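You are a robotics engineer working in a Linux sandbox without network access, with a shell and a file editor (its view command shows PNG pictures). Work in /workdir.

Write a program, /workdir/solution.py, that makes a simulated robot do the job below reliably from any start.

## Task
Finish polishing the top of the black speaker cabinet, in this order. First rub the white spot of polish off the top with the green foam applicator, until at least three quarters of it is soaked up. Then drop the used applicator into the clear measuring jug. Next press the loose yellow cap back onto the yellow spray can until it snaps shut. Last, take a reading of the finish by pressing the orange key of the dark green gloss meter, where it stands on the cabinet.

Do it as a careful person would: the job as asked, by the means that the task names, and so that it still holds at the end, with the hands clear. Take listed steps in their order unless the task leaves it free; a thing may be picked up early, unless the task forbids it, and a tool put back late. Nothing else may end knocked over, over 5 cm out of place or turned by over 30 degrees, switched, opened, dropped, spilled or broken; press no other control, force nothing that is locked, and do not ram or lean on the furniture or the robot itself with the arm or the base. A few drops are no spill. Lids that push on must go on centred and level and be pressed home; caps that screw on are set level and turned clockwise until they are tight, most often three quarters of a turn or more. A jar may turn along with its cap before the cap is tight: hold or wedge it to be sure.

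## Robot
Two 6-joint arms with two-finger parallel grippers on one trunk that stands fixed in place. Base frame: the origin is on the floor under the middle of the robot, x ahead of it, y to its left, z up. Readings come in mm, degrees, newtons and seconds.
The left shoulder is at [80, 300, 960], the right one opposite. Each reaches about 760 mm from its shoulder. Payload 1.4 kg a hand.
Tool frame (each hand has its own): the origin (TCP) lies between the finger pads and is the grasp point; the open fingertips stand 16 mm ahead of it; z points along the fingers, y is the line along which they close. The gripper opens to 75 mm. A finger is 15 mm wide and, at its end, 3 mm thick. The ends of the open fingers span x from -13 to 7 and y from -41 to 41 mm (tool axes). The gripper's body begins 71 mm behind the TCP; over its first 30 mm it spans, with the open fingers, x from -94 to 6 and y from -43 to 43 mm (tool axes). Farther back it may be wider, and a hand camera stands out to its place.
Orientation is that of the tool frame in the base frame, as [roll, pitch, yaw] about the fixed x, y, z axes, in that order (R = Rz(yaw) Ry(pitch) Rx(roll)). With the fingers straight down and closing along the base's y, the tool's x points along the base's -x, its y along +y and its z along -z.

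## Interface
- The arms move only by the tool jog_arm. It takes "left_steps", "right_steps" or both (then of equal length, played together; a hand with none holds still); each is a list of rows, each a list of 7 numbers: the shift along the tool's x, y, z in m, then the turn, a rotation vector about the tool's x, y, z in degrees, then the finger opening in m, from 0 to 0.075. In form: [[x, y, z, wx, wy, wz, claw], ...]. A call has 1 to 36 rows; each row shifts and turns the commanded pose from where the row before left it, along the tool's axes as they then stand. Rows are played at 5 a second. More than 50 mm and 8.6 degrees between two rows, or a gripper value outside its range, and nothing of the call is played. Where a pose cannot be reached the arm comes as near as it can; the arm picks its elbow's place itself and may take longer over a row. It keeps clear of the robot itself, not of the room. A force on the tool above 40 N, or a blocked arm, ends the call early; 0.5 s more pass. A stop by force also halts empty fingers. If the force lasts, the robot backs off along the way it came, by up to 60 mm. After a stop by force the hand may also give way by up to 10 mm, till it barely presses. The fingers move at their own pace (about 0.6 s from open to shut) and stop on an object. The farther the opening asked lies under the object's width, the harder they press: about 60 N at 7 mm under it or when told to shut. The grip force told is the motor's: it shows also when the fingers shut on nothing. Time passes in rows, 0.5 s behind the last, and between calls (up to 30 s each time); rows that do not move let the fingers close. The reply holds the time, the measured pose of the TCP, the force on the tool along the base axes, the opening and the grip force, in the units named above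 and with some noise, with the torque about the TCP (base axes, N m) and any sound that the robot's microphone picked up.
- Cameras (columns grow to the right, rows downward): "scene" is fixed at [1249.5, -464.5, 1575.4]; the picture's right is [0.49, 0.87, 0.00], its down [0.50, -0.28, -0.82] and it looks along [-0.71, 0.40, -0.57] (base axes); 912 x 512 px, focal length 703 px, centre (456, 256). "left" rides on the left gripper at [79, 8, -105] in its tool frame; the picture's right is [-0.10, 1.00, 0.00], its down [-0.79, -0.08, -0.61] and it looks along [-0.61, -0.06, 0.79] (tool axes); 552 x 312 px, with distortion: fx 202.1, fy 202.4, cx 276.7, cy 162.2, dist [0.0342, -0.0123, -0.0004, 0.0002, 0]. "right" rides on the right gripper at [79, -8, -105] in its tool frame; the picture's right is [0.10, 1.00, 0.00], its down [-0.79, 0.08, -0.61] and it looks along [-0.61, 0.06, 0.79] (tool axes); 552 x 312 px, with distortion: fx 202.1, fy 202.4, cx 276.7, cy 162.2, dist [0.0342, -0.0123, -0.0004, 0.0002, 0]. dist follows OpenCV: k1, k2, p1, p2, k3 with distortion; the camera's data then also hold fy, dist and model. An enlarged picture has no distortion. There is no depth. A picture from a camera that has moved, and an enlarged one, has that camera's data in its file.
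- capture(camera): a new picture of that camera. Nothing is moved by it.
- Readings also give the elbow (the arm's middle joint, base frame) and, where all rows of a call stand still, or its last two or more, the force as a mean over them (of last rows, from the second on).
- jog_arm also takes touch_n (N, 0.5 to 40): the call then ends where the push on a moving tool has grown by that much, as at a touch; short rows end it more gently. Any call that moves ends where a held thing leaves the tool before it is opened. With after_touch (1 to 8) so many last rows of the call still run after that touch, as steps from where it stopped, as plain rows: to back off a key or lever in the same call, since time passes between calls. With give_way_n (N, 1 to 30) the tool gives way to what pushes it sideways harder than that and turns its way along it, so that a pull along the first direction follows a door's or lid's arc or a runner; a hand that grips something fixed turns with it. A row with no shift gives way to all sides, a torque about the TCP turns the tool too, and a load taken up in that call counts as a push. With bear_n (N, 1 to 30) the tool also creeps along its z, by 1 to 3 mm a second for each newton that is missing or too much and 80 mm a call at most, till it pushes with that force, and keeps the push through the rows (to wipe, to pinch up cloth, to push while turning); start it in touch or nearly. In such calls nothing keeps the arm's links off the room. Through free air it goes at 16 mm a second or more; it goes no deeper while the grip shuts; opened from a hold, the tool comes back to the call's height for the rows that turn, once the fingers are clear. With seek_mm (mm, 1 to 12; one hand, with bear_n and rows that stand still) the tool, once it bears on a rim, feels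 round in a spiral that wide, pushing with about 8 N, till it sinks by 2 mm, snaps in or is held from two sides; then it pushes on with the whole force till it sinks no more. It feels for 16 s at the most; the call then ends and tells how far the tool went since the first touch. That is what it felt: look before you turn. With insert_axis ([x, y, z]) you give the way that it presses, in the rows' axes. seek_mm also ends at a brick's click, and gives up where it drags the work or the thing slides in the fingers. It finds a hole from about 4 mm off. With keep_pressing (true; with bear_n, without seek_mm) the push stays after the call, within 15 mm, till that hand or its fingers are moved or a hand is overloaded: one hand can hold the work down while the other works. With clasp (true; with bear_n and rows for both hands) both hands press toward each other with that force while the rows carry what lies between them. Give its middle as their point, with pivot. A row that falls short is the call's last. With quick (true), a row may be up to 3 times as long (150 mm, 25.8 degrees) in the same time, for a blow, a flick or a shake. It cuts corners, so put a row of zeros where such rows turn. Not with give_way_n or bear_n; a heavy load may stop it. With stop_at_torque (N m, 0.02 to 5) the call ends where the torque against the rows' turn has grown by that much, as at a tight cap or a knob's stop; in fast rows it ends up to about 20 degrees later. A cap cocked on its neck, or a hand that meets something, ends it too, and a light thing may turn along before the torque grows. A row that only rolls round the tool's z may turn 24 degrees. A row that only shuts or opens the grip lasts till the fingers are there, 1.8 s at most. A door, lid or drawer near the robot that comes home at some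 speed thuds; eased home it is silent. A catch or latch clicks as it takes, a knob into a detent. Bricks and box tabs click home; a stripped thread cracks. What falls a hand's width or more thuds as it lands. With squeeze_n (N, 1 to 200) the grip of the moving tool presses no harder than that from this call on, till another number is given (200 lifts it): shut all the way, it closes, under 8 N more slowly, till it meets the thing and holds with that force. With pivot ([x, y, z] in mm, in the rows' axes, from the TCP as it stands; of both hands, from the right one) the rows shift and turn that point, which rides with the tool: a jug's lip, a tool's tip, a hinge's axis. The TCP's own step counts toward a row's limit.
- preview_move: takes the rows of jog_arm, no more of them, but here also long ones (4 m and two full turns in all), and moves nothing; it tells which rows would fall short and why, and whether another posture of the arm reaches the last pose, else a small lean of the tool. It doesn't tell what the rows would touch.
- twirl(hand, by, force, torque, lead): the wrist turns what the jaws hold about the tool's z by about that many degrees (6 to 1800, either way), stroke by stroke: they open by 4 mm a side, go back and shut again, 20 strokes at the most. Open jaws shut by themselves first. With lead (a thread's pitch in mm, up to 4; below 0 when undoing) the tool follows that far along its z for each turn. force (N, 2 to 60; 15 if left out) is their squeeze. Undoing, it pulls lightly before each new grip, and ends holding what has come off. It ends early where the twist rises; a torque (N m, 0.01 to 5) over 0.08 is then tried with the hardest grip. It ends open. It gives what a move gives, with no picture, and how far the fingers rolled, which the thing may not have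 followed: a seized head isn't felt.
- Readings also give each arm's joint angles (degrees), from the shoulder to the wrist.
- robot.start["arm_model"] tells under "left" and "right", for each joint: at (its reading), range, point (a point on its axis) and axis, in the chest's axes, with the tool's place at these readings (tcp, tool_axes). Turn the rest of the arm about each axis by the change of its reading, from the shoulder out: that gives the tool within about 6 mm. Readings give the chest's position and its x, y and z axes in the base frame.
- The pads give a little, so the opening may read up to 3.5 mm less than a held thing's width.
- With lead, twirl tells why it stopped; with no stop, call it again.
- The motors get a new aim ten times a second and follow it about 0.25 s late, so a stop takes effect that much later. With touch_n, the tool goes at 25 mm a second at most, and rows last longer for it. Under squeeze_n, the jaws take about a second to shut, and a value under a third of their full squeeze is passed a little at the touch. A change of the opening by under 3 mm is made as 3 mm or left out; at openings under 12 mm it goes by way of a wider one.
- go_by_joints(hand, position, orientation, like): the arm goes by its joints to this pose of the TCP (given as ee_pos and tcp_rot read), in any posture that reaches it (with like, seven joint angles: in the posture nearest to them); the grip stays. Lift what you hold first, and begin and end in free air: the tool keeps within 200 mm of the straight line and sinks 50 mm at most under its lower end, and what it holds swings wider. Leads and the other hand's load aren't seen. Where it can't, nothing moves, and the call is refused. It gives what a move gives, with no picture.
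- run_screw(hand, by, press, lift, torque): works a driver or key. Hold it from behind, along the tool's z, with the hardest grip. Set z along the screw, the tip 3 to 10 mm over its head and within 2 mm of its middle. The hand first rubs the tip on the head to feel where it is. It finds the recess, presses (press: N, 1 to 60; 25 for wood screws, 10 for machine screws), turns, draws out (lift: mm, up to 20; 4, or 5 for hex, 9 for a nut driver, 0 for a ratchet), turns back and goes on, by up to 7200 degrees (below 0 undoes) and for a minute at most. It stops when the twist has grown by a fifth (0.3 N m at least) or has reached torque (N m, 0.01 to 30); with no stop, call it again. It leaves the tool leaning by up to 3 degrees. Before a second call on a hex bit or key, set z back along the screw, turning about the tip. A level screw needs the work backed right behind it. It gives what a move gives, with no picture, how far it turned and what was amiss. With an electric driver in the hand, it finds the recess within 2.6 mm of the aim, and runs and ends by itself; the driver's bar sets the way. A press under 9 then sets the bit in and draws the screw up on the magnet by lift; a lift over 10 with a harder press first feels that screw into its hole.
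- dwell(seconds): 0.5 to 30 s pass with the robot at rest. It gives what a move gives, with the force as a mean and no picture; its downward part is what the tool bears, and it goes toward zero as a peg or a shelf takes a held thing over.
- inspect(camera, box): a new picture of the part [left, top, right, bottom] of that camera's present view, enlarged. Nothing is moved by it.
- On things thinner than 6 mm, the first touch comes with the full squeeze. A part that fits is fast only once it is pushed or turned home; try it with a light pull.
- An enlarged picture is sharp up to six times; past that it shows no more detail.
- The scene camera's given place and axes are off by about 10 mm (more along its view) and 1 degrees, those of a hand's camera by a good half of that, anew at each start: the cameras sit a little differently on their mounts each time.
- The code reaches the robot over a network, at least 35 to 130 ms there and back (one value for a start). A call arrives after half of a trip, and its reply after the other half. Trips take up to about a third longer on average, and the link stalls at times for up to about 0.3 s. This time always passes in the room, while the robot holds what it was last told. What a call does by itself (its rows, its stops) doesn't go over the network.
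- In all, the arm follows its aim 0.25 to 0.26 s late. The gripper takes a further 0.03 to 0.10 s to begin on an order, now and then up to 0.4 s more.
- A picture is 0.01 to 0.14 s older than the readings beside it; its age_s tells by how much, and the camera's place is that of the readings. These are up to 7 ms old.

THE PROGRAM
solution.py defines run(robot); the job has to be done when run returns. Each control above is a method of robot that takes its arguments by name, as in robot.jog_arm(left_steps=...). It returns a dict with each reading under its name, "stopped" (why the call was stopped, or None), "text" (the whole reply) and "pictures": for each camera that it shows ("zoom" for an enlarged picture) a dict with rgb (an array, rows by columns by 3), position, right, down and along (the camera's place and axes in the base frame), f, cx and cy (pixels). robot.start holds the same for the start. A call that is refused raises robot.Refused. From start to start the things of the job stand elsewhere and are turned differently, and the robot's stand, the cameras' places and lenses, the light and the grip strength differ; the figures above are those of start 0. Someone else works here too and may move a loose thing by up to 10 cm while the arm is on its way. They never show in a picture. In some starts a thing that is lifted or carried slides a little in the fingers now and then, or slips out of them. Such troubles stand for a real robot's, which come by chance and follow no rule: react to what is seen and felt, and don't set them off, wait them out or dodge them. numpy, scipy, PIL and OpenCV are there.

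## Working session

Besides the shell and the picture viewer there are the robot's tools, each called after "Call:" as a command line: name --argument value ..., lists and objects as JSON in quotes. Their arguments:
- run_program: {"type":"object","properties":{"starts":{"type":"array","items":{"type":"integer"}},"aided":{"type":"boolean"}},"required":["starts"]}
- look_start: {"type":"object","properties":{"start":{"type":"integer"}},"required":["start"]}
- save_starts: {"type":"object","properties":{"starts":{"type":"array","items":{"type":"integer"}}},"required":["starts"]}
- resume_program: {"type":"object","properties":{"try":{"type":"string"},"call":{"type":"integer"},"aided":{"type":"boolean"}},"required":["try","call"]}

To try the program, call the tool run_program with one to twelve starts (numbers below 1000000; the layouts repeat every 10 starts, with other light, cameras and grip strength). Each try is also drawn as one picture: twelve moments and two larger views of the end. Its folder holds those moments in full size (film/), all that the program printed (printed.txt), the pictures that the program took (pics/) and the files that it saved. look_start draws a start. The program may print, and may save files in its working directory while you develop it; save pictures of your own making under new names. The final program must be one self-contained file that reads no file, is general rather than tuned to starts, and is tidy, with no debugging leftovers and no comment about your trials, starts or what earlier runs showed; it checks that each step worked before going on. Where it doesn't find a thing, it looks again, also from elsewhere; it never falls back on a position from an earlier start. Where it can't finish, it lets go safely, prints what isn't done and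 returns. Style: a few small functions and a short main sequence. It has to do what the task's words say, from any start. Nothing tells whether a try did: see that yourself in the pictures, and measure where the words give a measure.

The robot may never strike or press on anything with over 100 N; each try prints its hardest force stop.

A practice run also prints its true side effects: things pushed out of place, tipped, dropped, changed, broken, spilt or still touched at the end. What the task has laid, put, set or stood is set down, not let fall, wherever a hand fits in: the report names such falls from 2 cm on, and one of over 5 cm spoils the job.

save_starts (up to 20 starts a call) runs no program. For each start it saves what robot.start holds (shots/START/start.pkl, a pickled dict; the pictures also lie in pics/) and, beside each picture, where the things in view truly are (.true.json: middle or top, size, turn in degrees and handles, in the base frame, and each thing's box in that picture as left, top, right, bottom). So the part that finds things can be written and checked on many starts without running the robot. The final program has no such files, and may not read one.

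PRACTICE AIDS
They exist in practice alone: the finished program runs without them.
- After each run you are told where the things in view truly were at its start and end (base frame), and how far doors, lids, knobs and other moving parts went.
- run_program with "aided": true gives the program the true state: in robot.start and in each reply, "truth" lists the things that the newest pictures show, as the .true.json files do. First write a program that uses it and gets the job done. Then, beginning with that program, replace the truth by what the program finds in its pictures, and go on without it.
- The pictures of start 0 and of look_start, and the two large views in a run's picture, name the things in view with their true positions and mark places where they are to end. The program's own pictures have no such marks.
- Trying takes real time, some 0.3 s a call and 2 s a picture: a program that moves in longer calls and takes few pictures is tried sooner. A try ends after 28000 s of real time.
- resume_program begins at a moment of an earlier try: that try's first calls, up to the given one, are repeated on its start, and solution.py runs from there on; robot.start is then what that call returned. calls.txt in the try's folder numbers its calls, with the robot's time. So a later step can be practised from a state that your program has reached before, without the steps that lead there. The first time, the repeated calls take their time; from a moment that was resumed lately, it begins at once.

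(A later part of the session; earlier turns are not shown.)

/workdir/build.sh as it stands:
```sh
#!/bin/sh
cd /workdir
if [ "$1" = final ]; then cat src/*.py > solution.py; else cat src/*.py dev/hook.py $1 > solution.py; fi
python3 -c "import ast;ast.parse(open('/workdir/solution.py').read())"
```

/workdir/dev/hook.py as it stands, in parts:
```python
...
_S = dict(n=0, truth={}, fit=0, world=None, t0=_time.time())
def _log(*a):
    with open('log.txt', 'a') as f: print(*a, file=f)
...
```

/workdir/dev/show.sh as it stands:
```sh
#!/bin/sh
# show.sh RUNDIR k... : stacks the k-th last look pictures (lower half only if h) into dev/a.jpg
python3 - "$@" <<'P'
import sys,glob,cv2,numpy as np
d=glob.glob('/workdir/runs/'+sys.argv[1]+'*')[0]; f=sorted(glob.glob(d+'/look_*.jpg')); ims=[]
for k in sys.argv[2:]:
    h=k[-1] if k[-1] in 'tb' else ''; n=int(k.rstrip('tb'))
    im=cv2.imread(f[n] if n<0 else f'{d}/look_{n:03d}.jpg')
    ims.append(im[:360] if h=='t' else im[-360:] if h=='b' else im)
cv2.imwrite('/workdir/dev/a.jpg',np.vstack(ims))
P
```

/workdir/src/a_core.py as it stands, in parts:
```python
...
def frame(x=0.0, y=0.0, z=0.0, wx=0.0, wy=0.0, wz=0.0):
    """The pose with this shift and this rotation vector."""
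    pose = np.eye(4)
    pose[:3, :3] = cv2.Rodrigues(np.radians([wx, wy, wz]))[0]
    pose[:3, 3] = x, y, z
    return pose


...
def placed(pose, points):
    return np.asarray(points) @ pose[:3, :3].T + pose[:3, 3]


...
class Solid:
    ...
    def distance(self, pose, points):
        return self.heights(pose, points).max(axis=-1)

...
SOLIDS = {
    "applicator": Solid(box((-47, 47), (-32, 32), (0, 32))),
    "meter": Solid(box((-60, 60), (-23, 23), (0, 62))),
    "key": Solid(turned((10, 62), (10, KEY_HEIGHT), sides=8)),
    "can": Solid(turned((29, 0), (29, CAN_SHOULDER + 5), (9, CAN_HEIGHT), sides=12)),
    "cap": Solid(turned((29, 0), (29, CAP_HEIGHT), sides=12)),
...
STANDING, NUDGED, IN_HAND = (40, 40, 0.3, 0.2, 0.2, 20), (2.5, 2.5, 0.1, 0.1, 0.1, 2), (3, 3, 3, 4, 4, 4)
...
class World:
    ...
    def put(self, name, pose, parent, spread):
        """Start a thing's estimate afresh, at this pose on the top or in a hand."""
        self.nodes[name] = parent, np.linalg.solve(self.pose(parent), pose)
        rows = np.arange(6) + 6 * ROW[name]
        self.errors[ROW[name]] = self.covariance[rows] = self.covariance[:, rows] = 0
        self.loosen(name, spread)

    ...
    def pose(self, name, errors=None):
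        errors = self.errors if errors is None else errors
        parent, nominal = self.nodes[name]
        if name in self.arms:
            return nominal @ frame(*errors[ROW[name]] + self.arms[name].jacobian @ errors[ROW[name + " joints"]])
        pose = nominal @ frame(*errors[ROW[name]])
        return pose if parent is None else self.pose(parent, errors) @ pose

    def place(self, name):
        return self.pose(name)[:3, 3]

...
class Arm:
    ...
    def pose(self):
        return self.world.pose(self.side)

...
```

```bash
cd /workdir && sed -n 312,375p src/a_core.py; cat dev/hook.py; python3 dev/ends.py 019; cat dev/ends.py
```

```text
    @property
    def top(self):
        return self.place("top")[2]

    def view(self, camera, points=(), margin=15):
        """A new picture, enlarged on these points if there are any."""
        whole = View(camera, self.start[camera], self.grey[camera])
        low, high = np.zeros(2), whole.size
        if len(points):
            eye = self.pose(camera + " camera")
            pixels = whole.project(eye, points).clip(0, whole.size)
            half = (np.ptp(pixels, axis=0) / 2 + margin * whole.f / np.linalg.norm(points.mean(axis=0) - eye[:3, 3]))
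            half = whole.size * np.clip((half / whole.size).max(), 0.1, 0.5)
            middle = np.clip((pixels.min(axis=0) + pixels.max(axis=0)) / 2, half, whole.size - half)
            low, high = middle - half, middle + half
        reply = self.call("inspect", camera=camera, box=[int(round(v)) for v in (*low, *high)])
        return View(camera, reply["pictures"]["zoom"], self.grey[camera])

    def corners(self, *names):
        known = [placed(self.pose(name), SOLIDS[name].corners) for name in names if name in self.nodes]
        return np.vstack(known + [np.zeros((0, 3))])

    def hidden(self, camera, points, but=()):
        """Which points a hand or another thing hides from the camera."""
        eye = self.place(camera + " camera")
        hidden = np.zeros(len(points), bool)
        for side, arm in self.arms.items():
            for solid, pose in hand_parts(arm.opening):
                hidden |= solid.hides(self.pose(side) @ pose, eye, points, 1.5 if side == camera else 4)
        for name, solid in SOLIDS.items():
            if name in self.nodes and name not in but and name not in ("jug", "key"):
                hidden |= solid.hides(self.pose(name), eye, points, -1.5)
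        return hidden

    def marks(self, view, name, pose):
        """The points of a thing's outline that the view should show, their normals, and their share of all."""
        eye, corners = self.pose(view.camera + " camera"), OUTLINES[name][1]
        if ((placed(pose, corners) - eye[:3, 3]) @ eye[:3, 2]).min() < 15:
            return corners[:0], corners[:0, :2], 0
        points, normals = outline(name, corners, view.project(eye, placed(pose, corners)),
                                  np.linalg.solve(pose, eye)[:3, 3])
        shown = view.holds(view.project(eye, placed(pose, points)))
        if name in THINGS:
            shown &= ~self.hidden(view.camera, placed(pose, points), but=(name,))
        return points[shown], normals[shown], shown.mean()

    def fit(self, views, names):
        """Update the estimate from the outlines of these things, closing in on them step by step."""
        prior, stiffness = self.errors.ravel().copy(), np.linalg.inv(self.covariance)
        for narrowing in (1, 0.4, 0.25, 0.15, 0.07, 0):
            found = [self.compare(view, name, narrowing) for view in views for name in names]
            if not found:
                return
            slopes, gaps, noise, tolerance = (np.concatenate(part) for part in zip(*found))
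            step = np.zeros(prior.size)
            for _ in range(6):
                weighted = slopes.T / (12 * noise ** 2) / (1 + ((gaps - slopes @ step) / tolerance) ** 2)
                step = np.linalg.solve(stiffness + weighted @ slopes,
                                       weighted @ gaps - stiffness @ (self.errors.ravel() - prior))
            self.errors += step.reshape(-1, 6)
        self.covariance = np.linalg.inv(stiffness + weighted @ slopes)

    def compare(self, view, name, narrowing):


# ================= development hook (not part of the final program)
import pickle as _pk, time as _time, traceback as _tb
np.set_printoptions(precision=1, suppress=True, linewidth=220)
_NM = dict(applicator='foam', meter='gloss', key='key', can='can', cap='lid', jug='jug')
_S = dict(n=0, truth={}, fit=0, world=None, t0=_time.time())
def _log(*a):
    with open('log.txt', 'a') as f: print(*a, file=f)
def _truth(r):
    for t in r.get('truth') or []:
        for k, v in _NM.items():
            if v in t['name']: _S['truth'][k] = t
class _Robot:
    def __init__(s, r): s._r = r; s.start = r.start; s.Refused = r.Refused; _truth(r.start)
    def __getattr__(s, name):
        def call(**k):
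            r = getattr(s._r, name)(**k); _S['n'] += 1; _truth(r)
            if k.get('camera') == 'scene' and _S['n'] < 12: _S['box'] = k['box']
            if name not in ('inspect', 'capture'):
                side = 'left' if 'left_steps' in k else 'right'
                rows = k.get(side + '_steps') or []
                o = {a: b for a, b in k.items() if 'steps' not in a}
                snd = [l for l in r['text'].split('\n') if any(w in l.lower() for w in ('sound', 'heard', 'click', 'thud', 'microphone'))]
                import inspect as _i
                who = '<'.join(f.function for f in _i.stack()[2:7] if f.function not in ('play', 'send', 'call', 'persist', 'run', '__enter__', '__exit__', '<module>', '_run'))
                _log(f"{_S['n']:3d} t={r['clock']:.0f} {name[:3]} {side[0]} n={len(rows)} {who} {o or ''} pos={np.array(r[side+'_ee_pos'])} F={np.array(r[side+'_wrist_force'])} w={r[side+'_gripper_width']} g={r[side+'_finger_force']}", ('STOP ' + str(r['stopped'])) if r['stopped'] else '', snd or '')
                with open('texts.txt', 'a') as f: print(_S['n'], r['text'], file=f)
            return r
        return call
def _overlay(world, views):
    ims = []
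    for v in views:
        im = np.clip(v.rgb * world.grey[v.camera], 0, 255).astype(np.uint8); k = 640 / im.shape[1]
        im = cv2.resize(im, (640, 360), interpolation=cv2.INTER_AREA); eye = world.pose(v.camera + ' camera')
        for n in THINGS:
            if n in world.nodes:
                p, _, _ = world.marks(v, n, world.pose(n))
                for u in v.project(eye, placed(world.pose(n), p)): cv2.circle(im, tuple(int(c) for c in (u * k - .5) * 8), 6, (255, 0, 255), -1, cv2.LINE_AA, 3)
        if 'jug' in world.nodes:
            for u in v.project(eye, placed(world.pose('jug'), turned((59, 145)))): cv2.circle(im, tuple(int(c) for c in u.clip(-999, 9999) * k * 8), 6, (0, 0, 255), -1, cv2.LINE_AA, 3)
        ims.append(im)
    if len(ims) % 2: ims.append(ims[0] * 0)
    return np.vstack([np.hstack(ims[i:i + 2]) for i in range(0, len(ims), 2)])[..., ::-1]
_locate0 = locate
def locate(world, views):
    nodes = dict(world.nodes); seen = _locate0(world, views); out = []
    for n in THINGS + ('jug',):
        if n in world.nodes:
            s = n[:3] + ('*' if nodes.get(n) is not world.nodes[n] else '')
            s += ' %.2f' % agreement(world, views, n) if n != 'jug' else ' %d' % (n in seen)
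            if n in _S['truth']:
                c = placed(world.pose(n), [0, 0, dict(applicator=16, meter=31, key=66, can=97.3, cap=26, jug=73)[n]]) + [0, 15 * (n == 'jug'), 0]
                s += ' %s' % np.round(c - _S['truth'][n]['centre'], 0).astype(int).tolist()
            out.append(s.replace(', ', ','))
    _log(f"{_S['n']:3d} LOOK", ' | '.join(out), 'top %.1f' % world.top)
    cv2.imwrite(f"look_{_S['n']:03d}.jpg", _overlay(world, views))
    _save(world)
    return seen
def _save(world):
    _pk.dump(dict(errors=world.errors, covariance=world.covariance, nodes=world.nodes, grey=world.grey, truth=_S['truth'], grips={s: a.grip for s, a in world.arms.items()}, extra=_S.get('extra')), open(f"state_{_S['n']:03d}.pkl", 'wb'))
def _logged(f):
    def g(*a):
        r = f(*a); _log(f"{_S['n']:3d} CHECK", f.__name__, round(float(r), 2)); return r
    return g
green_in_jug, polish_left = _logged(green_in_jug), _logged(polish_left)
_spot0 = locate_spot
def locate_spot(world, views):
    r = _spot0(world, views)
    if r is not None: _log(f"{_S['n']:3d} SPOT", r.mean(axis=0), np.ptp(r, axis=0), len(r) * 2.25)
    return r
_print = print
def print(*a, **k):
    if 'file' not in k: _log(f"{_S['n']:3d} SAY", *a)
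    _print(*a, **k)
_run0 = run
def run(robot):
    try:
        _run0(_Robot(robot))
        cv2.imwrite('end.jpg', robot.inspect(camera='scene', box=_S['box'])['pictures']['zoom']['rgb'][..., ::-1])
    except Exception: _log(_tb.format_exc()); print(_tb.format_exc()[-300:])
    _log('real time', round(_time.time() - _S['t0']))
import sys,glob,cv2,numpy as np
ds=sorted(glob.glob(f'/workdir/runs/{sys.argv[1]}_*'),key=lambda d:int(d.split('start')[-1])); ims=[]
for d in ds:
    im=cv2.imread(d+'/end.jpg')
    if im is None: im=cv2.imread(sorted(glob.glob(d+'/film/*.png'))[-1])
    im=cv2.resize(im,(600,337),interpolation=cv2.INTER_AREA); cv2.putText(im,d.split('start')[-1],(5,25),0,0.9,(0,0,255),2); ims.append(im)
while len(ims)%3: ims.append(ims[0]*0)
cv2.imwrite('/workdir/dev/a.jpg',np.vstack([np.hstack(ims[i:i+3]) for i in range(0,len(ims),3)]),[1,92])
```

View /workdir/dev/a.jpg

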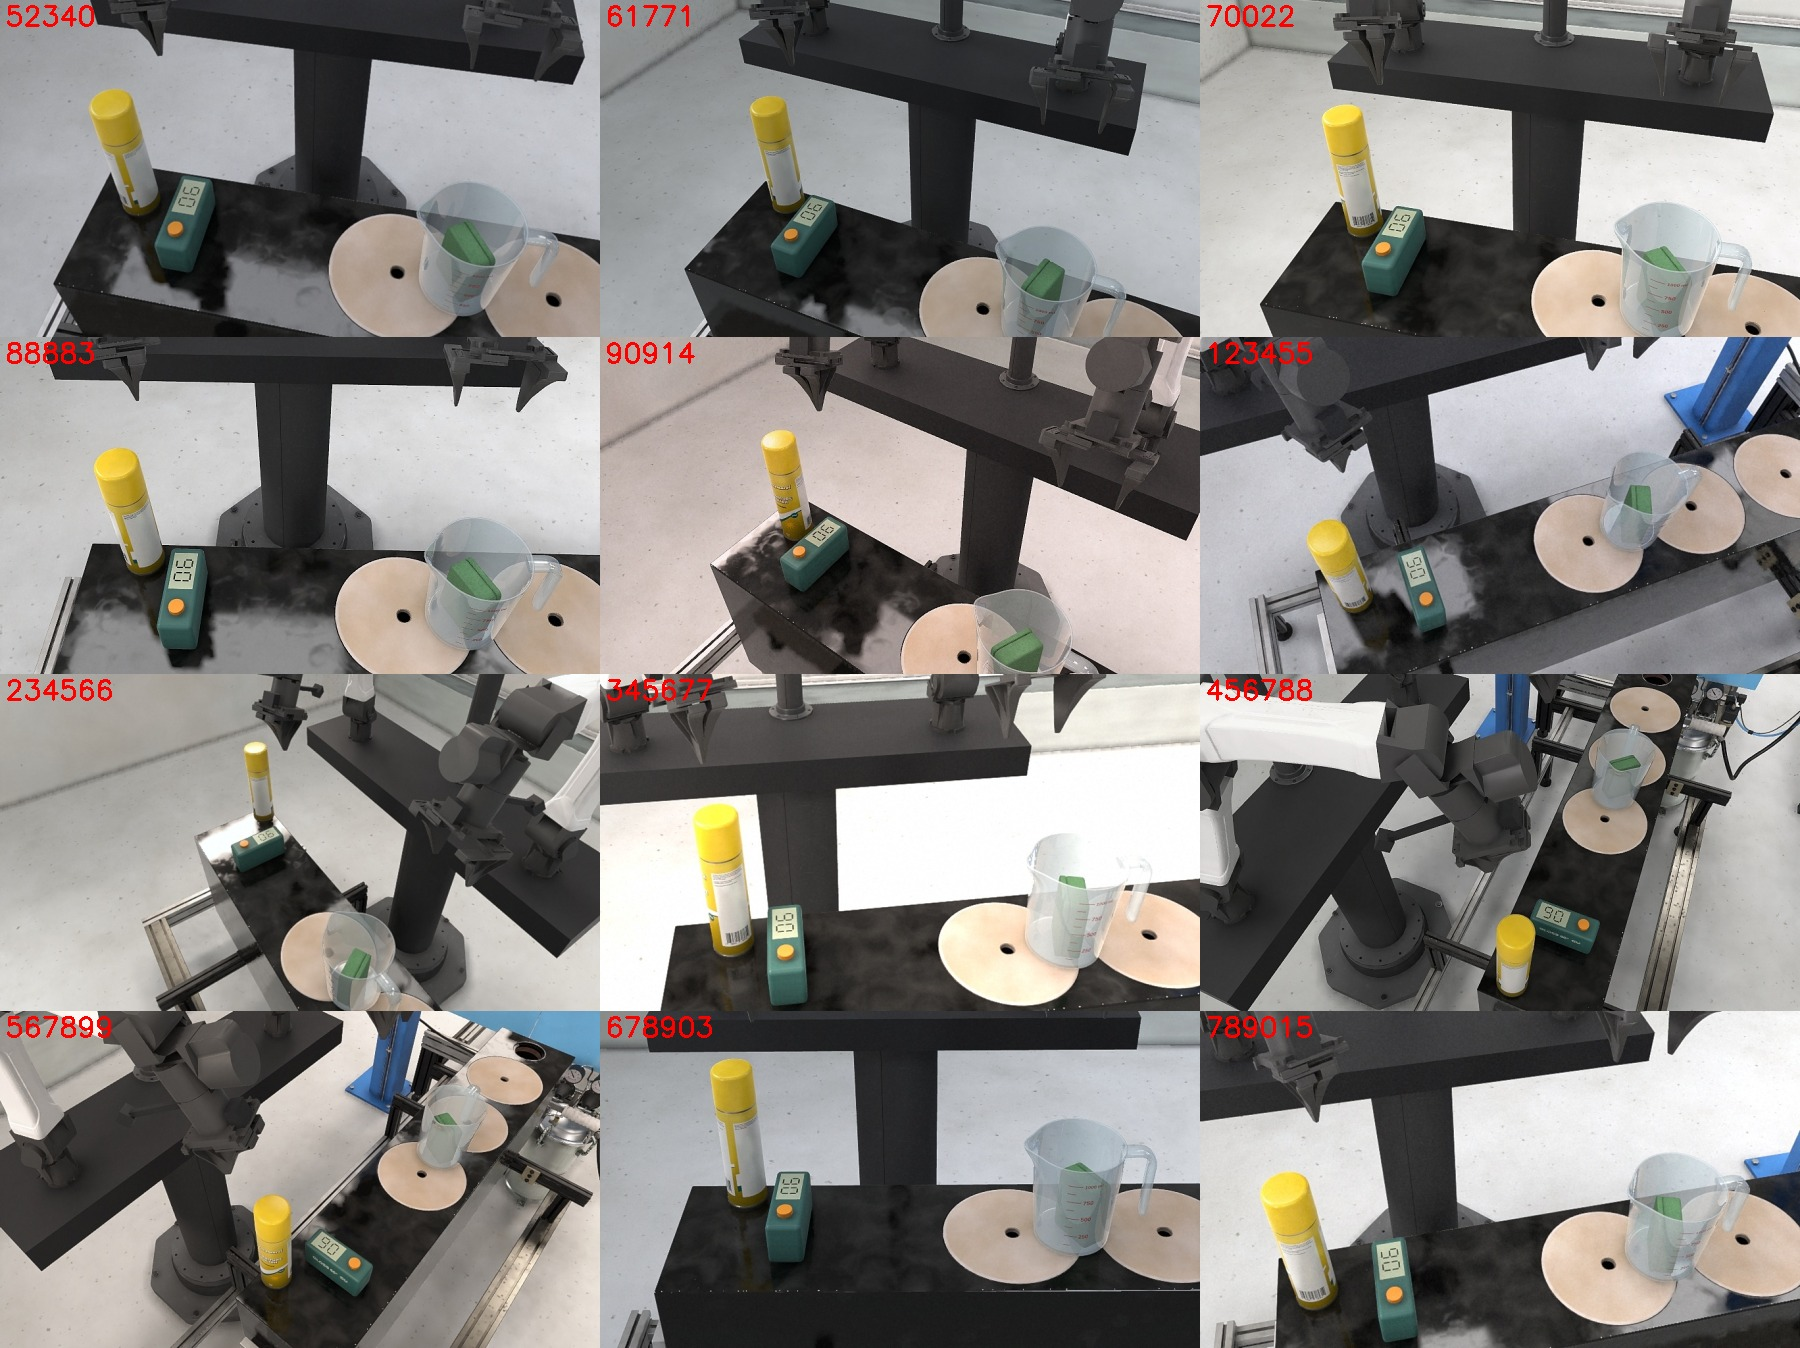

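```bash
cd /workdir && cat > dev/probe_move.py <<'EOF'


# probe: the belief about each thing is made wrong once, just before the way to it is planned
_rng = None
def _displace(world, names):
    global _rng
    if _rng is None: _rng = np.random.default_rng(int(abs(world.start['scene']['position'][0]) * 1000))
    mid = np.median([world.place(n)[0] for n in SOLIDS if n in world.nodes and world.nodes[n][0] == 'top'])
    for _ in range(3000):
        a, r = _rng.uniform(0, 2 * np.pi), _rng.uniform(35, 100)
        p = world.place(names[0])
        move = frame(r * np.cos(a), r * np.sin(a)) @ frame(*p, wz=_rng.uniform(-20, 20)) @ frame(*-p)
        new = move @ world.pose(names[0])
        pts = placed(new, SOLIDS[names[0]].points)
        others = [n for n in SOLIDS if n not in names and n in world.nodes and world.nodes[n][0] == 'top']
        if abs(new[0, 3] - mid) < 70 and min(SOLIDS[n].distance(world.pose(n), pts).min() for n in others) > 25: break
    else:
        _log('NO ROOM to displace', names); return
    for n in names: world.put(n, move @ world.pose(n), 'top', NUDGED)
    _log(f"{_S['n']:3d} DISPLACED", names, new[:3, 3] - p)
def _once(f, names):
    done = []
    def g(world, *a):
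        if not done: done.append(1); _displace(world, names)
        return f(world, *a)
    return g
ways_to_applicator = _once(ways_to_applicator, ['applicator'])
drop_poses = _once(drop_poses, ['jug'])
ways_to_cap = _once(ways_to_cap, ['cap'])
over_can = _once(over_can, ['can'])
take_reading = _once(take_reading, ['meter', 'key'])
EOF
./build.sh dev/probe_move.py; cat dev/sum.sh dev/log.sh
```

```text
#!/bin/sh
cd /workdir; for d in runs/$1_*; do echo ${d#runs/*_} $(grep -h "CHECK\|real time\|SPOT" $d/log.txt | tr '\n' ' ' | sed 's/[0-9]* CHECK //g; s/polish_left/pol/g; s/green_in_jug/jug/g; s/ [0-9]* SPOT//') '|' $(awk '$1>13 && $2=="LOOK"' $d/log.txt | grep -o "^ *[0-9]* \|\(app\|met\|key\|can\|cap\)\* [0-9.na]*" | tr '\n' ' ' | grep -o "[0-9]* *[a-z]*\* [0-9.na]*" | tr '\n' ';') '|' $(grep -o "^ *[0-9]* .*heard: [a-z ,]*" $d/log.txt | sed 's/ t=.*heard://' | tr '\n' ';'); done
#!/bin/sh
# log.sh RUN [from] [to]
awk -v a=${2:-0} -v b=${3:-9999} '($1+0>=a && $1+0<=b) || $1+0==0' /workdir/runs/$1*/log.txt | sed 's/ jog / /; s/\[ */[/g; s/  */ /g; s/pos=//; s/ | /|/g; s/ t=[0-9]*//' | cut -c1-${W:-150}
```

Call:
run_program --starts '[0,4,6,8]' --aided true

```text
start 0: the program ran to its end; ended at 195 s after 157 calls; force stops 0; side effects: aerosol tipped; aerosol on the floor; aerosol was pushed out of place; aerosol was dropped, not set down; picture: runs/020_start0/film.png
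truly, at the start (base frame, mm): green foam applicator middle [546.0, 131.0, 767.0]; measuring jug middle [540.0, 265.0, 823.0], turned 90.0 degrees; furniture polish can middle [498.0, -219.0, 847.0], turned -78.0 degrees; orange meter key middle [573.0, -130.0, 816.0], slid to -0.0 (shut 0.0, open 3.0); masking disc middle [543.0, 378.0, 747.0], turned 127.0 degrees; masking disc middle [542.0, 171.0, 747.0], turned 90.0 degrees; lid middle [600.0, -240.0, 776.0], turned 90.0 degrees; gloss meter middle [540.0, -130.0, 781.0], turned 90.0 degrees; masked speaker cabinet middle [542.0, 255.0, 584.0], turned 90.0 degrees; masking disc middle [543.0, 584.0, 747.0], turned 164.0 degrees
truly, at the end (base frame, mm): green foam applicator middle [546.0, 255.0, 802.0]; measuring jug middle [540.0, 265.0, 823.0], turned 90.0 degrees; furniture polish can middle [490.0, -394.0, 29.0], turned -102.0 degrees; orange meter key middle [573.0, -130.0, 816.0], slid to -0.0 (shut 0.0, open 3.0); masking disc middle [543.0, 378.0, 747.0], turned 127.0 degrees; lid middle [596.0, -243.0, 776.0], turned 91.0 degrees; gloss meter middle [540.0, -130.0, 781.0], turned 90.0 degrees; masking disc middle [543.0, 171.0, 747.0], turned 90.0 degrees; masking disc middle [543.0, 584.0, 747.0], turned 164.0 degrees
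truly, parts that move: orange meter key slides from 0 (shut) to 3 (open) mm: -0 at the start, -0 to -0 on the way, -0 at the end
setback: the applicator is not where it was
setback: the jug is not where it was
setback: the cap is not where it was
setback: the right arm has no room to reach over the can
setback: the right arm has no room to reach over the can
setback: the right arm has no room to reach over the can
setback: the right arm has no room to reach over the can
setback: the right arm has no room to reach over the can
setback: the right arm has no room to reach over the can
Stopped, as the right arm has no room to reach over the can. Not done: cap the can; take the reading.

start 4: the program ran to its end; ended at 230 s after 189 calls; force stops 0; side effects: none; picture: runs/020_start4/film.png
truly, at the start (base frame, mm): green foam applicator middle [540.0, 170.0, 767.0]; measuring jug middle [540.0, 315.0, 823.0], turned 90.0 degrees; furniture polish can middle [501.0, -167.0, 847.0], turned 98.0 degrees; orange meter key middle [573.0, -80.0, 816.0], slid to -0.0 (shut 0.0, open 3.0); masking disc middle [542.0, 221.0, 747.0], turned 90.0 degrees; masking disc middle [543.0, 428.0, 747.0], turned 127.0 degrees; lid middle [600.0, -190.0, 776.0], turned 90.0 degrees; gloss meter middle [540.0, -80.0, 781.0], turned 90.0 degrees; masked speaker cabinet middle [542.0, 305.0, 584.0], turned 90.0 degrees; masking disc middle [543.0, 634.0, 747.0], turned 164.0 degrees
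truly, at the end (base frame, mm): green foam applicator middle [552.0, 300.0, 802.0]; measuring jug middle [540.0, 315.0, 823.0], turned 90.0 degrees; furniture polish can middle [501.0, -167.0, 847.0], turned 98.0 degrees; orange meter key middle [573.0, -80.0, 816.0], slid to -0.0 (shut 0.0, open 3.0); lid middle [501.0, -167.0, 940.0], turned 80.0 degrees; gloss meter middle [540.0, -80.0, 781.0], turned 90.0 degrees; masking disc middle [542.0, 221.0, 747.0], turned 90.0 degrees; masking disc middle [543.0, 428.0, 747.0], turned 127.0 degrees
truly, parts that move: orange meter key slides from 0 (shut) to 3 (open) mm: -0 at the start, -0 to 3 on the way, -0 at the end
setback: the applicator is not where it was
setback: the jug is not where it was
setback: the cap is not where it was
setback: the right arm has no room to reach over the can
setback: the key is not where it was
All four steps are done.

start 6: the program ran to its end; ended at 169 s after 145 calls; force stops 0; side effects: none; picture: runs/020_start6/film.png
truly, at the start (base frame, mm): green foam applicator middle [490.0, 120.0, 767.0]; measuring jug middle [490.0, 265.0, 823.0], turned 90.0 degrees; furniture polish can middle [409.0, -261.0, 847.0], turned -86.0 degrees; orange meter key middle [523.0, -130.0, 816.0], slid to -0.0 (shut 0.0, open 3.0); lid middle [550.0, -240.0, 776.0], turned 90.0 degrees; gloss meter middle [490.0, -130.0, 781.0], turned 90.0 degrees; masking disc middle [493.0, 378.0, 747.0], turned 127.0 degrees; masking disc middle [492.0, 171.0, 747.0], turned 90.0 degrees; masked speaker cabinet middle [492.0, 255.0, 584.0], turned 90.0 degrees; masking disc middle [493.0, 584.0, 747.0], turned 164.0 degrees
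truly, at the end (base frame, mm): green foam applicator middle [486.0, 120.0, 767.0]; measuring jug middle [490.0, 265.0, 823.0], turned 90.0 degrees; furniture polish can middle [409.0, -261.0, 847.0], turned -86.0 degrees; orange meter key middle [523.0, -130.0, 816.0], slid to -0.0 (shut 0.0, open 3.0); lid middle [550.0, -240.0, 776.0], turned 90.0 degrees; gloss meter middle [490.0, -130.0, 781.0], turned 90.0 degrees; masking disc middle [493.0, 378.0, 747.0], turned 127.0 degrees; masking disc middle [492.0, 171.0, 747.0], turned 90.0 degrees; masking disc middle [493.0, 584.0, 747.0], turned 164.0 degrees; masked speaker cabinet middle [492.0, 255.0, 583.0], turned 90.0 degrees
truly, parts that move: orange meter key slides from 0 (shut) to 3 (open) mm: -0 at the start, -0 to -0 on the way, -0 at the end
setback: the applicator is not where it was
setback: the jug is not where it was
setback: the applicator and the jug are not both to be seen
setback: the applicator and the jug are not both to be seen
setback: the applicator and the jug are not both to be seen
setback: the applicator and the jug are not both to be seen
setback: the applicator and the jug are not both to be seen
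setback: the applicator and the jug are not both to be seen
Stopped, as the applicator and the jug are not both to be seen. Not done: drop the applicator into the jug; cap the can; take the reading.

start 8: the program ran to its end; ended at 229 s after 201 calls; force stops 0; side effects: none; picture: runs/020_start8/film.png
truly, at the start (base frame, mm): green foam applicator middle [590.0, 170.0, 767.0]; measuring jug middle [590.0, 315.0, 823.0], turned 90.0 degrees; furniture polish can middle [537.0, -201.0, 847.0], turned 145.0 degrees; orange meter key middle [623.0, -80.0, 816.0], slid to -0.0 (shut 0.0, open 3.0); masking disc middle [592.0, 221.0, 747.0], turned 90.0 degrees; masking disc middle [593.0, 428.0, 747.0], turned 127.0 degrees; lid middle [650.0, -190.0, 776.0], turned 90.0 degrees; gloss meter middle [590.0, -80.0, 781.0], turned 90.0 degrees; masked speaker cabinet middle [592.0, 305.0, 584.0], turned 90.0 degrees; masking disc middle [593.0, 634.0, 747.0], turned 164.0 degrees
truly, at the end (base frame, mm): green foam applicator middle [593.0, 300.0, 800.0]; measuring jug middle [590.0, 315.0, 823.0], turned 90.0 degrees; furniture polish can middle [537.0, -201.0, 847.0], turned 145.0 degrees; orange meter key middle [623.0, -80.0, 816.0], slid to -0.0 (shut 0.0, open 3.0); lid middle [537.0, -201.0, 940.0], turned 63.0 degrees; gloss meter middle [590.0, -80.0, 781.0], turned 90.0 degrees; masking disc middle [592.0, 221.0, 747.0], turned 90.0 degrees; masking disc middle [593.0, 428.0, 747.0], turned 127.0 degrees
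truly, parts that move: orange meter key slides from 0 (shut) to 3 (open) mm: -0 at the start, -0 to 2.3 on the way, -0 at the end
setback: the applicator is not where it was
setback: the jug is not where it was
setback: the cap is not where it was
setback: the cap is not over the can
setback: the key is not where it was
All four steps are done.
```

```bash
cd /workdir && for s in 0 4 6 8; do echo == $s; grep -h "DISPL\|NO ROOM" runs/020_start$s/log.txt; done; n=$(grep "DISPLACED \['cap" runs/020_start0/log.txt | awk '{print $1}'); W=230 dev/log.sh 020_start0 $n $((n+40)) | grep -v "settle<"
```

```text
== 0
 14 DISPLACED ['applicator'] [-57.1 -33.1   0. ]
 61 DISPLACED ['jug'] [31.6 33.7  0. ]
 89 DISPLACED ['cap'] [-30.1 -53.1   0. ]
118 DISPLACED ['can'] [64.4  9.1  0. ]
== 4
 14 DISPLACED ['applicator'] [-36.1 -15.7   0. ]
 60 DISPLACED ['jug'] [ -1.  -92.2   0. ]
 87 DISPLACED ['cap'] [-14.1 -37.4   0. ]
115 DISPLACED ['can'] [85.5 -5.2  0. ]
154 DISPLACED ['meter', 'key'] [-47.5  59.1   0. ]
== 6
 15 DISPLACED ['applicator'] [ 33.3 -78.    0. ]
 65 DISPLACED ['jug'] [ 37.5 -16.1   0. ]
== 8
 14 DISPLACED ['applicator'] [-50.  -33.4   0. ]
 60 DISPLACED ['jug'] [26.2 81.8  0. ]
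 87 DISPLACED ['cap'] [ 14.1 -32.5   0. ]
122 DISPLACED ['can'] [ 16.4 -44.5   0. ]
164 DISPLACED ['meter', 'key'] [-22.3 -56.4   0. ]
 89 r n=2 set_grip<take<cap_can [370.8 -258. 995.7] F=[1.2 0. 0.7] w=75.0 g=0.0 
 89 DISPLACED ['cap'] [-30.1 -53.1 0. ]
 90 r n=9 travel<close_in<take [509.5 -296. 995.5] F=[-11.6 0.1 -5.3] w=75.0 g=0.1 
 91 r n=9 travel<close_in<take [565.4 -293.5 855.5] F=[3.8 -0.5 0.5] w=75.0 g=0.0 
 95 LOOK app 0.04 [-7,-10,2]|met 1.00 [-3,-4,2]|key 1.00 [-3,-4,3]|can 0.94 [-3,-4,2]|cap* 1.00 [-4,-4,1]|jug* 1 [-1,-5,2] top 752.0
 95 SAY setback: the cap is not where it was
 96 dwe r n=0 _run_code {'seconds': 1.5} [567.2 -294.4 855.2] F=[-0.2 -1.1 0.7] w=75.0 g=0.0 
 97 r n=3 [567.3 -294.3 896.6] F=[-3.6 0.2 -2.6] w=75.0 g=0.0 
 98 r n=2 set_grip<take<cap_can [567.4 -294.4 896.8] F=[-0.9 0.3 -1.9] w=75.0 g=0.0 
 99 r n=9 travel<close_in<take [598.3 -235.5 862.5] F=[4.8 -0.3 1. ] w=75.0 g=0.0 
103 LOOK app 0.04 [-7,-9,2]|met 0.97 [-2,-3,3]|key 1.00 [-2,-2,3]|can nan [-1,-3,2]|cap 1.00 [-2,-3,2]|jug* 1 [-1,-4,2] top 752.4
110 LOOK app 0.04 [-6,-9,2]|met 0.95 [-1,-3,2]|key 1.00 [-1,-2,2]|can nan [-1,-3,2]|cap 1.00 [-1,-3,1]|jug* 1 [0,-4,2] top 751.7
113 r n=2 set_grip<take<cap_can {'squeeze_n': 18} [598.6 -241.9 775.1] F=[-12.7 -1.7 1.7] w=53.5 g=13.2 
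114 r n=5 take<cap_can [597.5 -240.8 847.3] F=[-9.2 -1.9 -2.6] w=53.5 g=12.7 
118 LOOK app 0.04 [-6,-8,2]|met 0.94 [-1,-3,2]|key 1.00 [-1,-2,2]|can nan [-1,-3,2]|cap 0.99 [-1,-1,1]|jug* 1 [0,-3,2] top 751.7
118 DISPLACED ['can'] [64.4 9.1 0. ]
118 SAY setback: the right arm has no room to reach over the can
119 dwe r n=0 _run_code {'seconds': 1.5} [597.9 -241.3 848. ] F=[-0.9 -0.2 -1.6] w=53.5 g=13.3 
120 r n=3 [602.3 -240.9 886.1] F=[1.9 0.7 1. ] w=53.5 g=13.3 
124 LOOK app 0.02 [-7,-9,3]|met 0.75 [-1,-3,3]|key 1.00 [-1,-2,3]|can 0.05 [64,6,3]|cap 0.98 [-1,-1,3]|jug* 1 [-1,-4,3] top 752.6
124 SAY setback: the right arm has no room to reach over the can
125 dwe r n=0 _run_code {'seconds': 1.5} [600.3 -241.1 883.4] F=[1.2 -0.2 0.6] w=53.5 g=12.2 
126 r n=3 [601.9 -240.4 897.5] F=[-4.5 -1.2 1.4] w=53.5 g=12.9 
real time 472
```

```bash
cd /workdir && n=$(grep "DISPLACED \['jug" runs/020_start6/log.txt | awk '{print $1}'); W=230 dev/log.sh 020_start6 $n $((n+36)) | grep -v "settle<"
```

```text
 65 LOOK app 0.97 [-11,-11,2]|met 0.81 [-14,-15,3]|key 0.87 [-13,-16,4]|can 0.72 [-17,-15,3]|cap 0.84 [-16,-18,3]|jug* 1 [-5,-9,3] top 753.2
 65 DISPLACED ['jug'] [37.5 -16.1 0. ]
 66 l n=2 travel<drop_applicator [463.8 -5.4 903.3] F=[-3.1 4.1 -3.1] w=47.6 g=6.4 
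 67 l n=27 travel<drop_applicator [521.3 243.9 1032.2] F=[1.5 0.5 0.8] w=47.6 g=5.8 
 68 l n=3 travel<drop_applicator [521.2 242.5 992.4] F=[-0.6 0.8 1.8] w=47.6 g=5.5 
 72 LOOK app 0.95 [-4,-9,3]|met 0.78 [-12,-17,5]|key 1.00 [-12,-17,6]|can 0.85 [-16,-16,6]|cap 0.93 [-15,-19,6]|jug* 1 [9,-58,6] top 755.6
 72 SAY setback: the jug is not where it was
 73 dwe r n=0 _run_code {'seconds': 1.5} [286.2 -270.7 1019.5] F=[0.7 0.1 0.2] w=75.0 g=0.1 
 74 l n=3 [522.6 243.4 1037.7] F=[-4.8 -2. -3.1] w=47.6 g=5.5 
 78 LOOK app 0.95 [-3,-9,3]|met 0.84 [-12,-16,5]|key 1.00 [-12,-17,6]|can 0.85 [-16,-16,6]|cap 0.93 [-15,-19,6]|jug 0 [9,-58,6] top 755.7
 79 l n=3 travel<drop_applicator [501.6 203.5 995.9] F=[-4.7 -1.1 -1.2] w=47.6 g=5.6 
 83 LOOK app 0.98 [-4,-10,3]|met 0.84 [-12,-17,5]|key 1.00 [-12,-18,6]|can 0.84 [-15,-16,5]|cap 0.94 [-15,-19,5]|jug 0 [9,-58,5] top 755.3
 83 SAY setback: the applicator and the jug are not both to be seen
 84 dwe r n=0 _run_code {'seconds': 1.5} [286.2 -270.8 1019.6] F=[0.5 -0.1 0.8] w=75.0 g=0.0 
 88 LOOK app 0.94 [-4,-10,1]|met 0.84 [-12,-17,5]|key 1.00 [-12,-18,6]|can 0.82 [-15,-16,6]|cap 0.94 [-15,-19,5]|jug 0 [9,-58,5] top 755.4
 89 l n=1 travel<drop_applicator [502.9 205.5 998.4] F=[-0.8 -1.2 -2.4] w=47.6 g=5.7 
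 93 LOOK app 0.96 [-5,-10,1]|met 0.82 [-12,-17,5]|key 1.00 [-12,-18,6]|can 0.83 [-15,-17,6]|cap 0.94 [-15,-20,5]|jug 0 [9,-58,6] top 755.5
 93 SAY setback: the applicator and the jug are not both to be seen
 94 dwe r n=0 _run_code {'seconds': 1.5} [286.2 -270.8 1019.6] F=[1.2 0.1 0.4] w=75.0 g=0.1 
 98 LOOK app 0.95 [-4,-10,1]|met 0.82 [-12,-17,5]|key 1.00 [-12,-18,6]|can 0.83 [-15,-17,6]|cap 0.94 [-15,-20,6]|jug 0 [9,-58,6] top 755.6
 99 l n=1 travel<drop_applicator [502.6 206. 1002.8] F=[3.6 -0.1 -0.5] w=47.6 g=6.3 
real time 531
```

```bash
cd /workdir && W=200 dev/log.sh 020_start0 126 160 | grep -v "settle<" | cut -c1-170; dev/show.sh 020_start6 72t 72b 83t 83b; cp dev/a.jpg dev/b.jpg; dev/show.sh 020_start0 118t 118b 124t 124b
```

```text
126 r n=3 [601.9 -240.4 897.5] F=[-4.5 -1.2 1.4] w=53.5 g=12.9 
130 LOOK app 0.02 [-6,-9,2]|met 0.75 [-1,-3,3]|key 0.79 [-1,-2,3]|can 0.04 [64,6,2]|cap 0.76 [0,-2,7]|jug* 1 [0,-4,2] top 752.5
130 SAY setback: the right arm has no room to reach over the can
131 dwe r n=0 _run_code {'seconds': 1.5} [599.5 -240.6 893.5] F=[-2.9 0. 0.9] w=53.5 g=12.6 
132 r n=3 [598.9 -240.7 898.7] F=[-3.7 -1. 1.7] w=53.5 g=13.2 
136 LOOK app 0.02 [-6,-8,2]|met 0.78 [-1,-3,3]|key 0.83 [-1,-2,3]|can 0.04 [64,6,2]|cap 0.88 [-5,-1,-2]|jug* 1 [0,-3,2] top 752.3
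136 SAY setback: the right arm has no room to reach over the can
137 dwe r n=0 _run_code {'seconds': 1.5} [598.6 -240.8 897.7] F=[-2.5 0. 1.5] w=53.5 g=13.0 
138 r n=3 [598.2 -242.3 899.6] F=[-3.3 0.2 2.4] w=53.5 g=12.7 
142 LOOK app 0.03 [-5,-9,2]|met 0.79 [-1,-3,2]|key 0.85 [-1,-2,3]|can 0.04 [64,6,2]|cap 0.89 [-5,-2,-2]|jug* 1 [1,-4,2] top 752.0
142 SAY setback: the right arm has no room to reach over the can
143 dwe r n=0 _run_code {'seconds': 1.5} [598. -241.3 898.3] F=[-2.3 -0.8 1.2] w=53.5 g=12.9 
144 r n=3 [594.8 -242. 894. ] F=[0.3 0.5 -0.9] w=53.5 g=12.5 
148 LOOK app 0.03 [-6,-9,2]|met 0.75 [-1,-3,2]|key 0.85 [-2,-3,3]|can 0.03 [64,6,2]|cap 0.91 [-5,-2,-2]|jug* 1 [0,-4,2] top 752.0
148 SAY setback: the right arm has no room to reach over the can
148 SAY Stopped, as the right arm has no room to reach over the can. Not done: cap the can; take the reading.
149 l n=2 travel<stand_back<let_go [369.9 299.1 1002.3] F=[0.2 0.9 -0.7] w=74.8 g=0.1 
150 r n=6 travel<let_go [595.1 -243.1 809.9] F=[6.8 0.5 0.8] w=53.5 g=13.0 
153 r n=2 set_grip<let_go [595.4 -241.9 777. ] F=[1.6 -0.2 0.3] w=75.0 g=0.1 
154 r n=4 let_go [586.2 -243.8 844.9] F=[-4.3 -0.6 -1.8] w=75.0 g=0.0 
155 r n=4 travel<stand_back<let_go [526.6 -249.8 884.7] F=[3.5 0.9 -0.8] w=75.0 g=0.2 
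156 r n=12 travel<stand_back<let_go [372.4 -301.1 1005.6] F=[0. 2.1 -0.3] w=75.0 g=0.0 ['heard: thud']
real time 472
```

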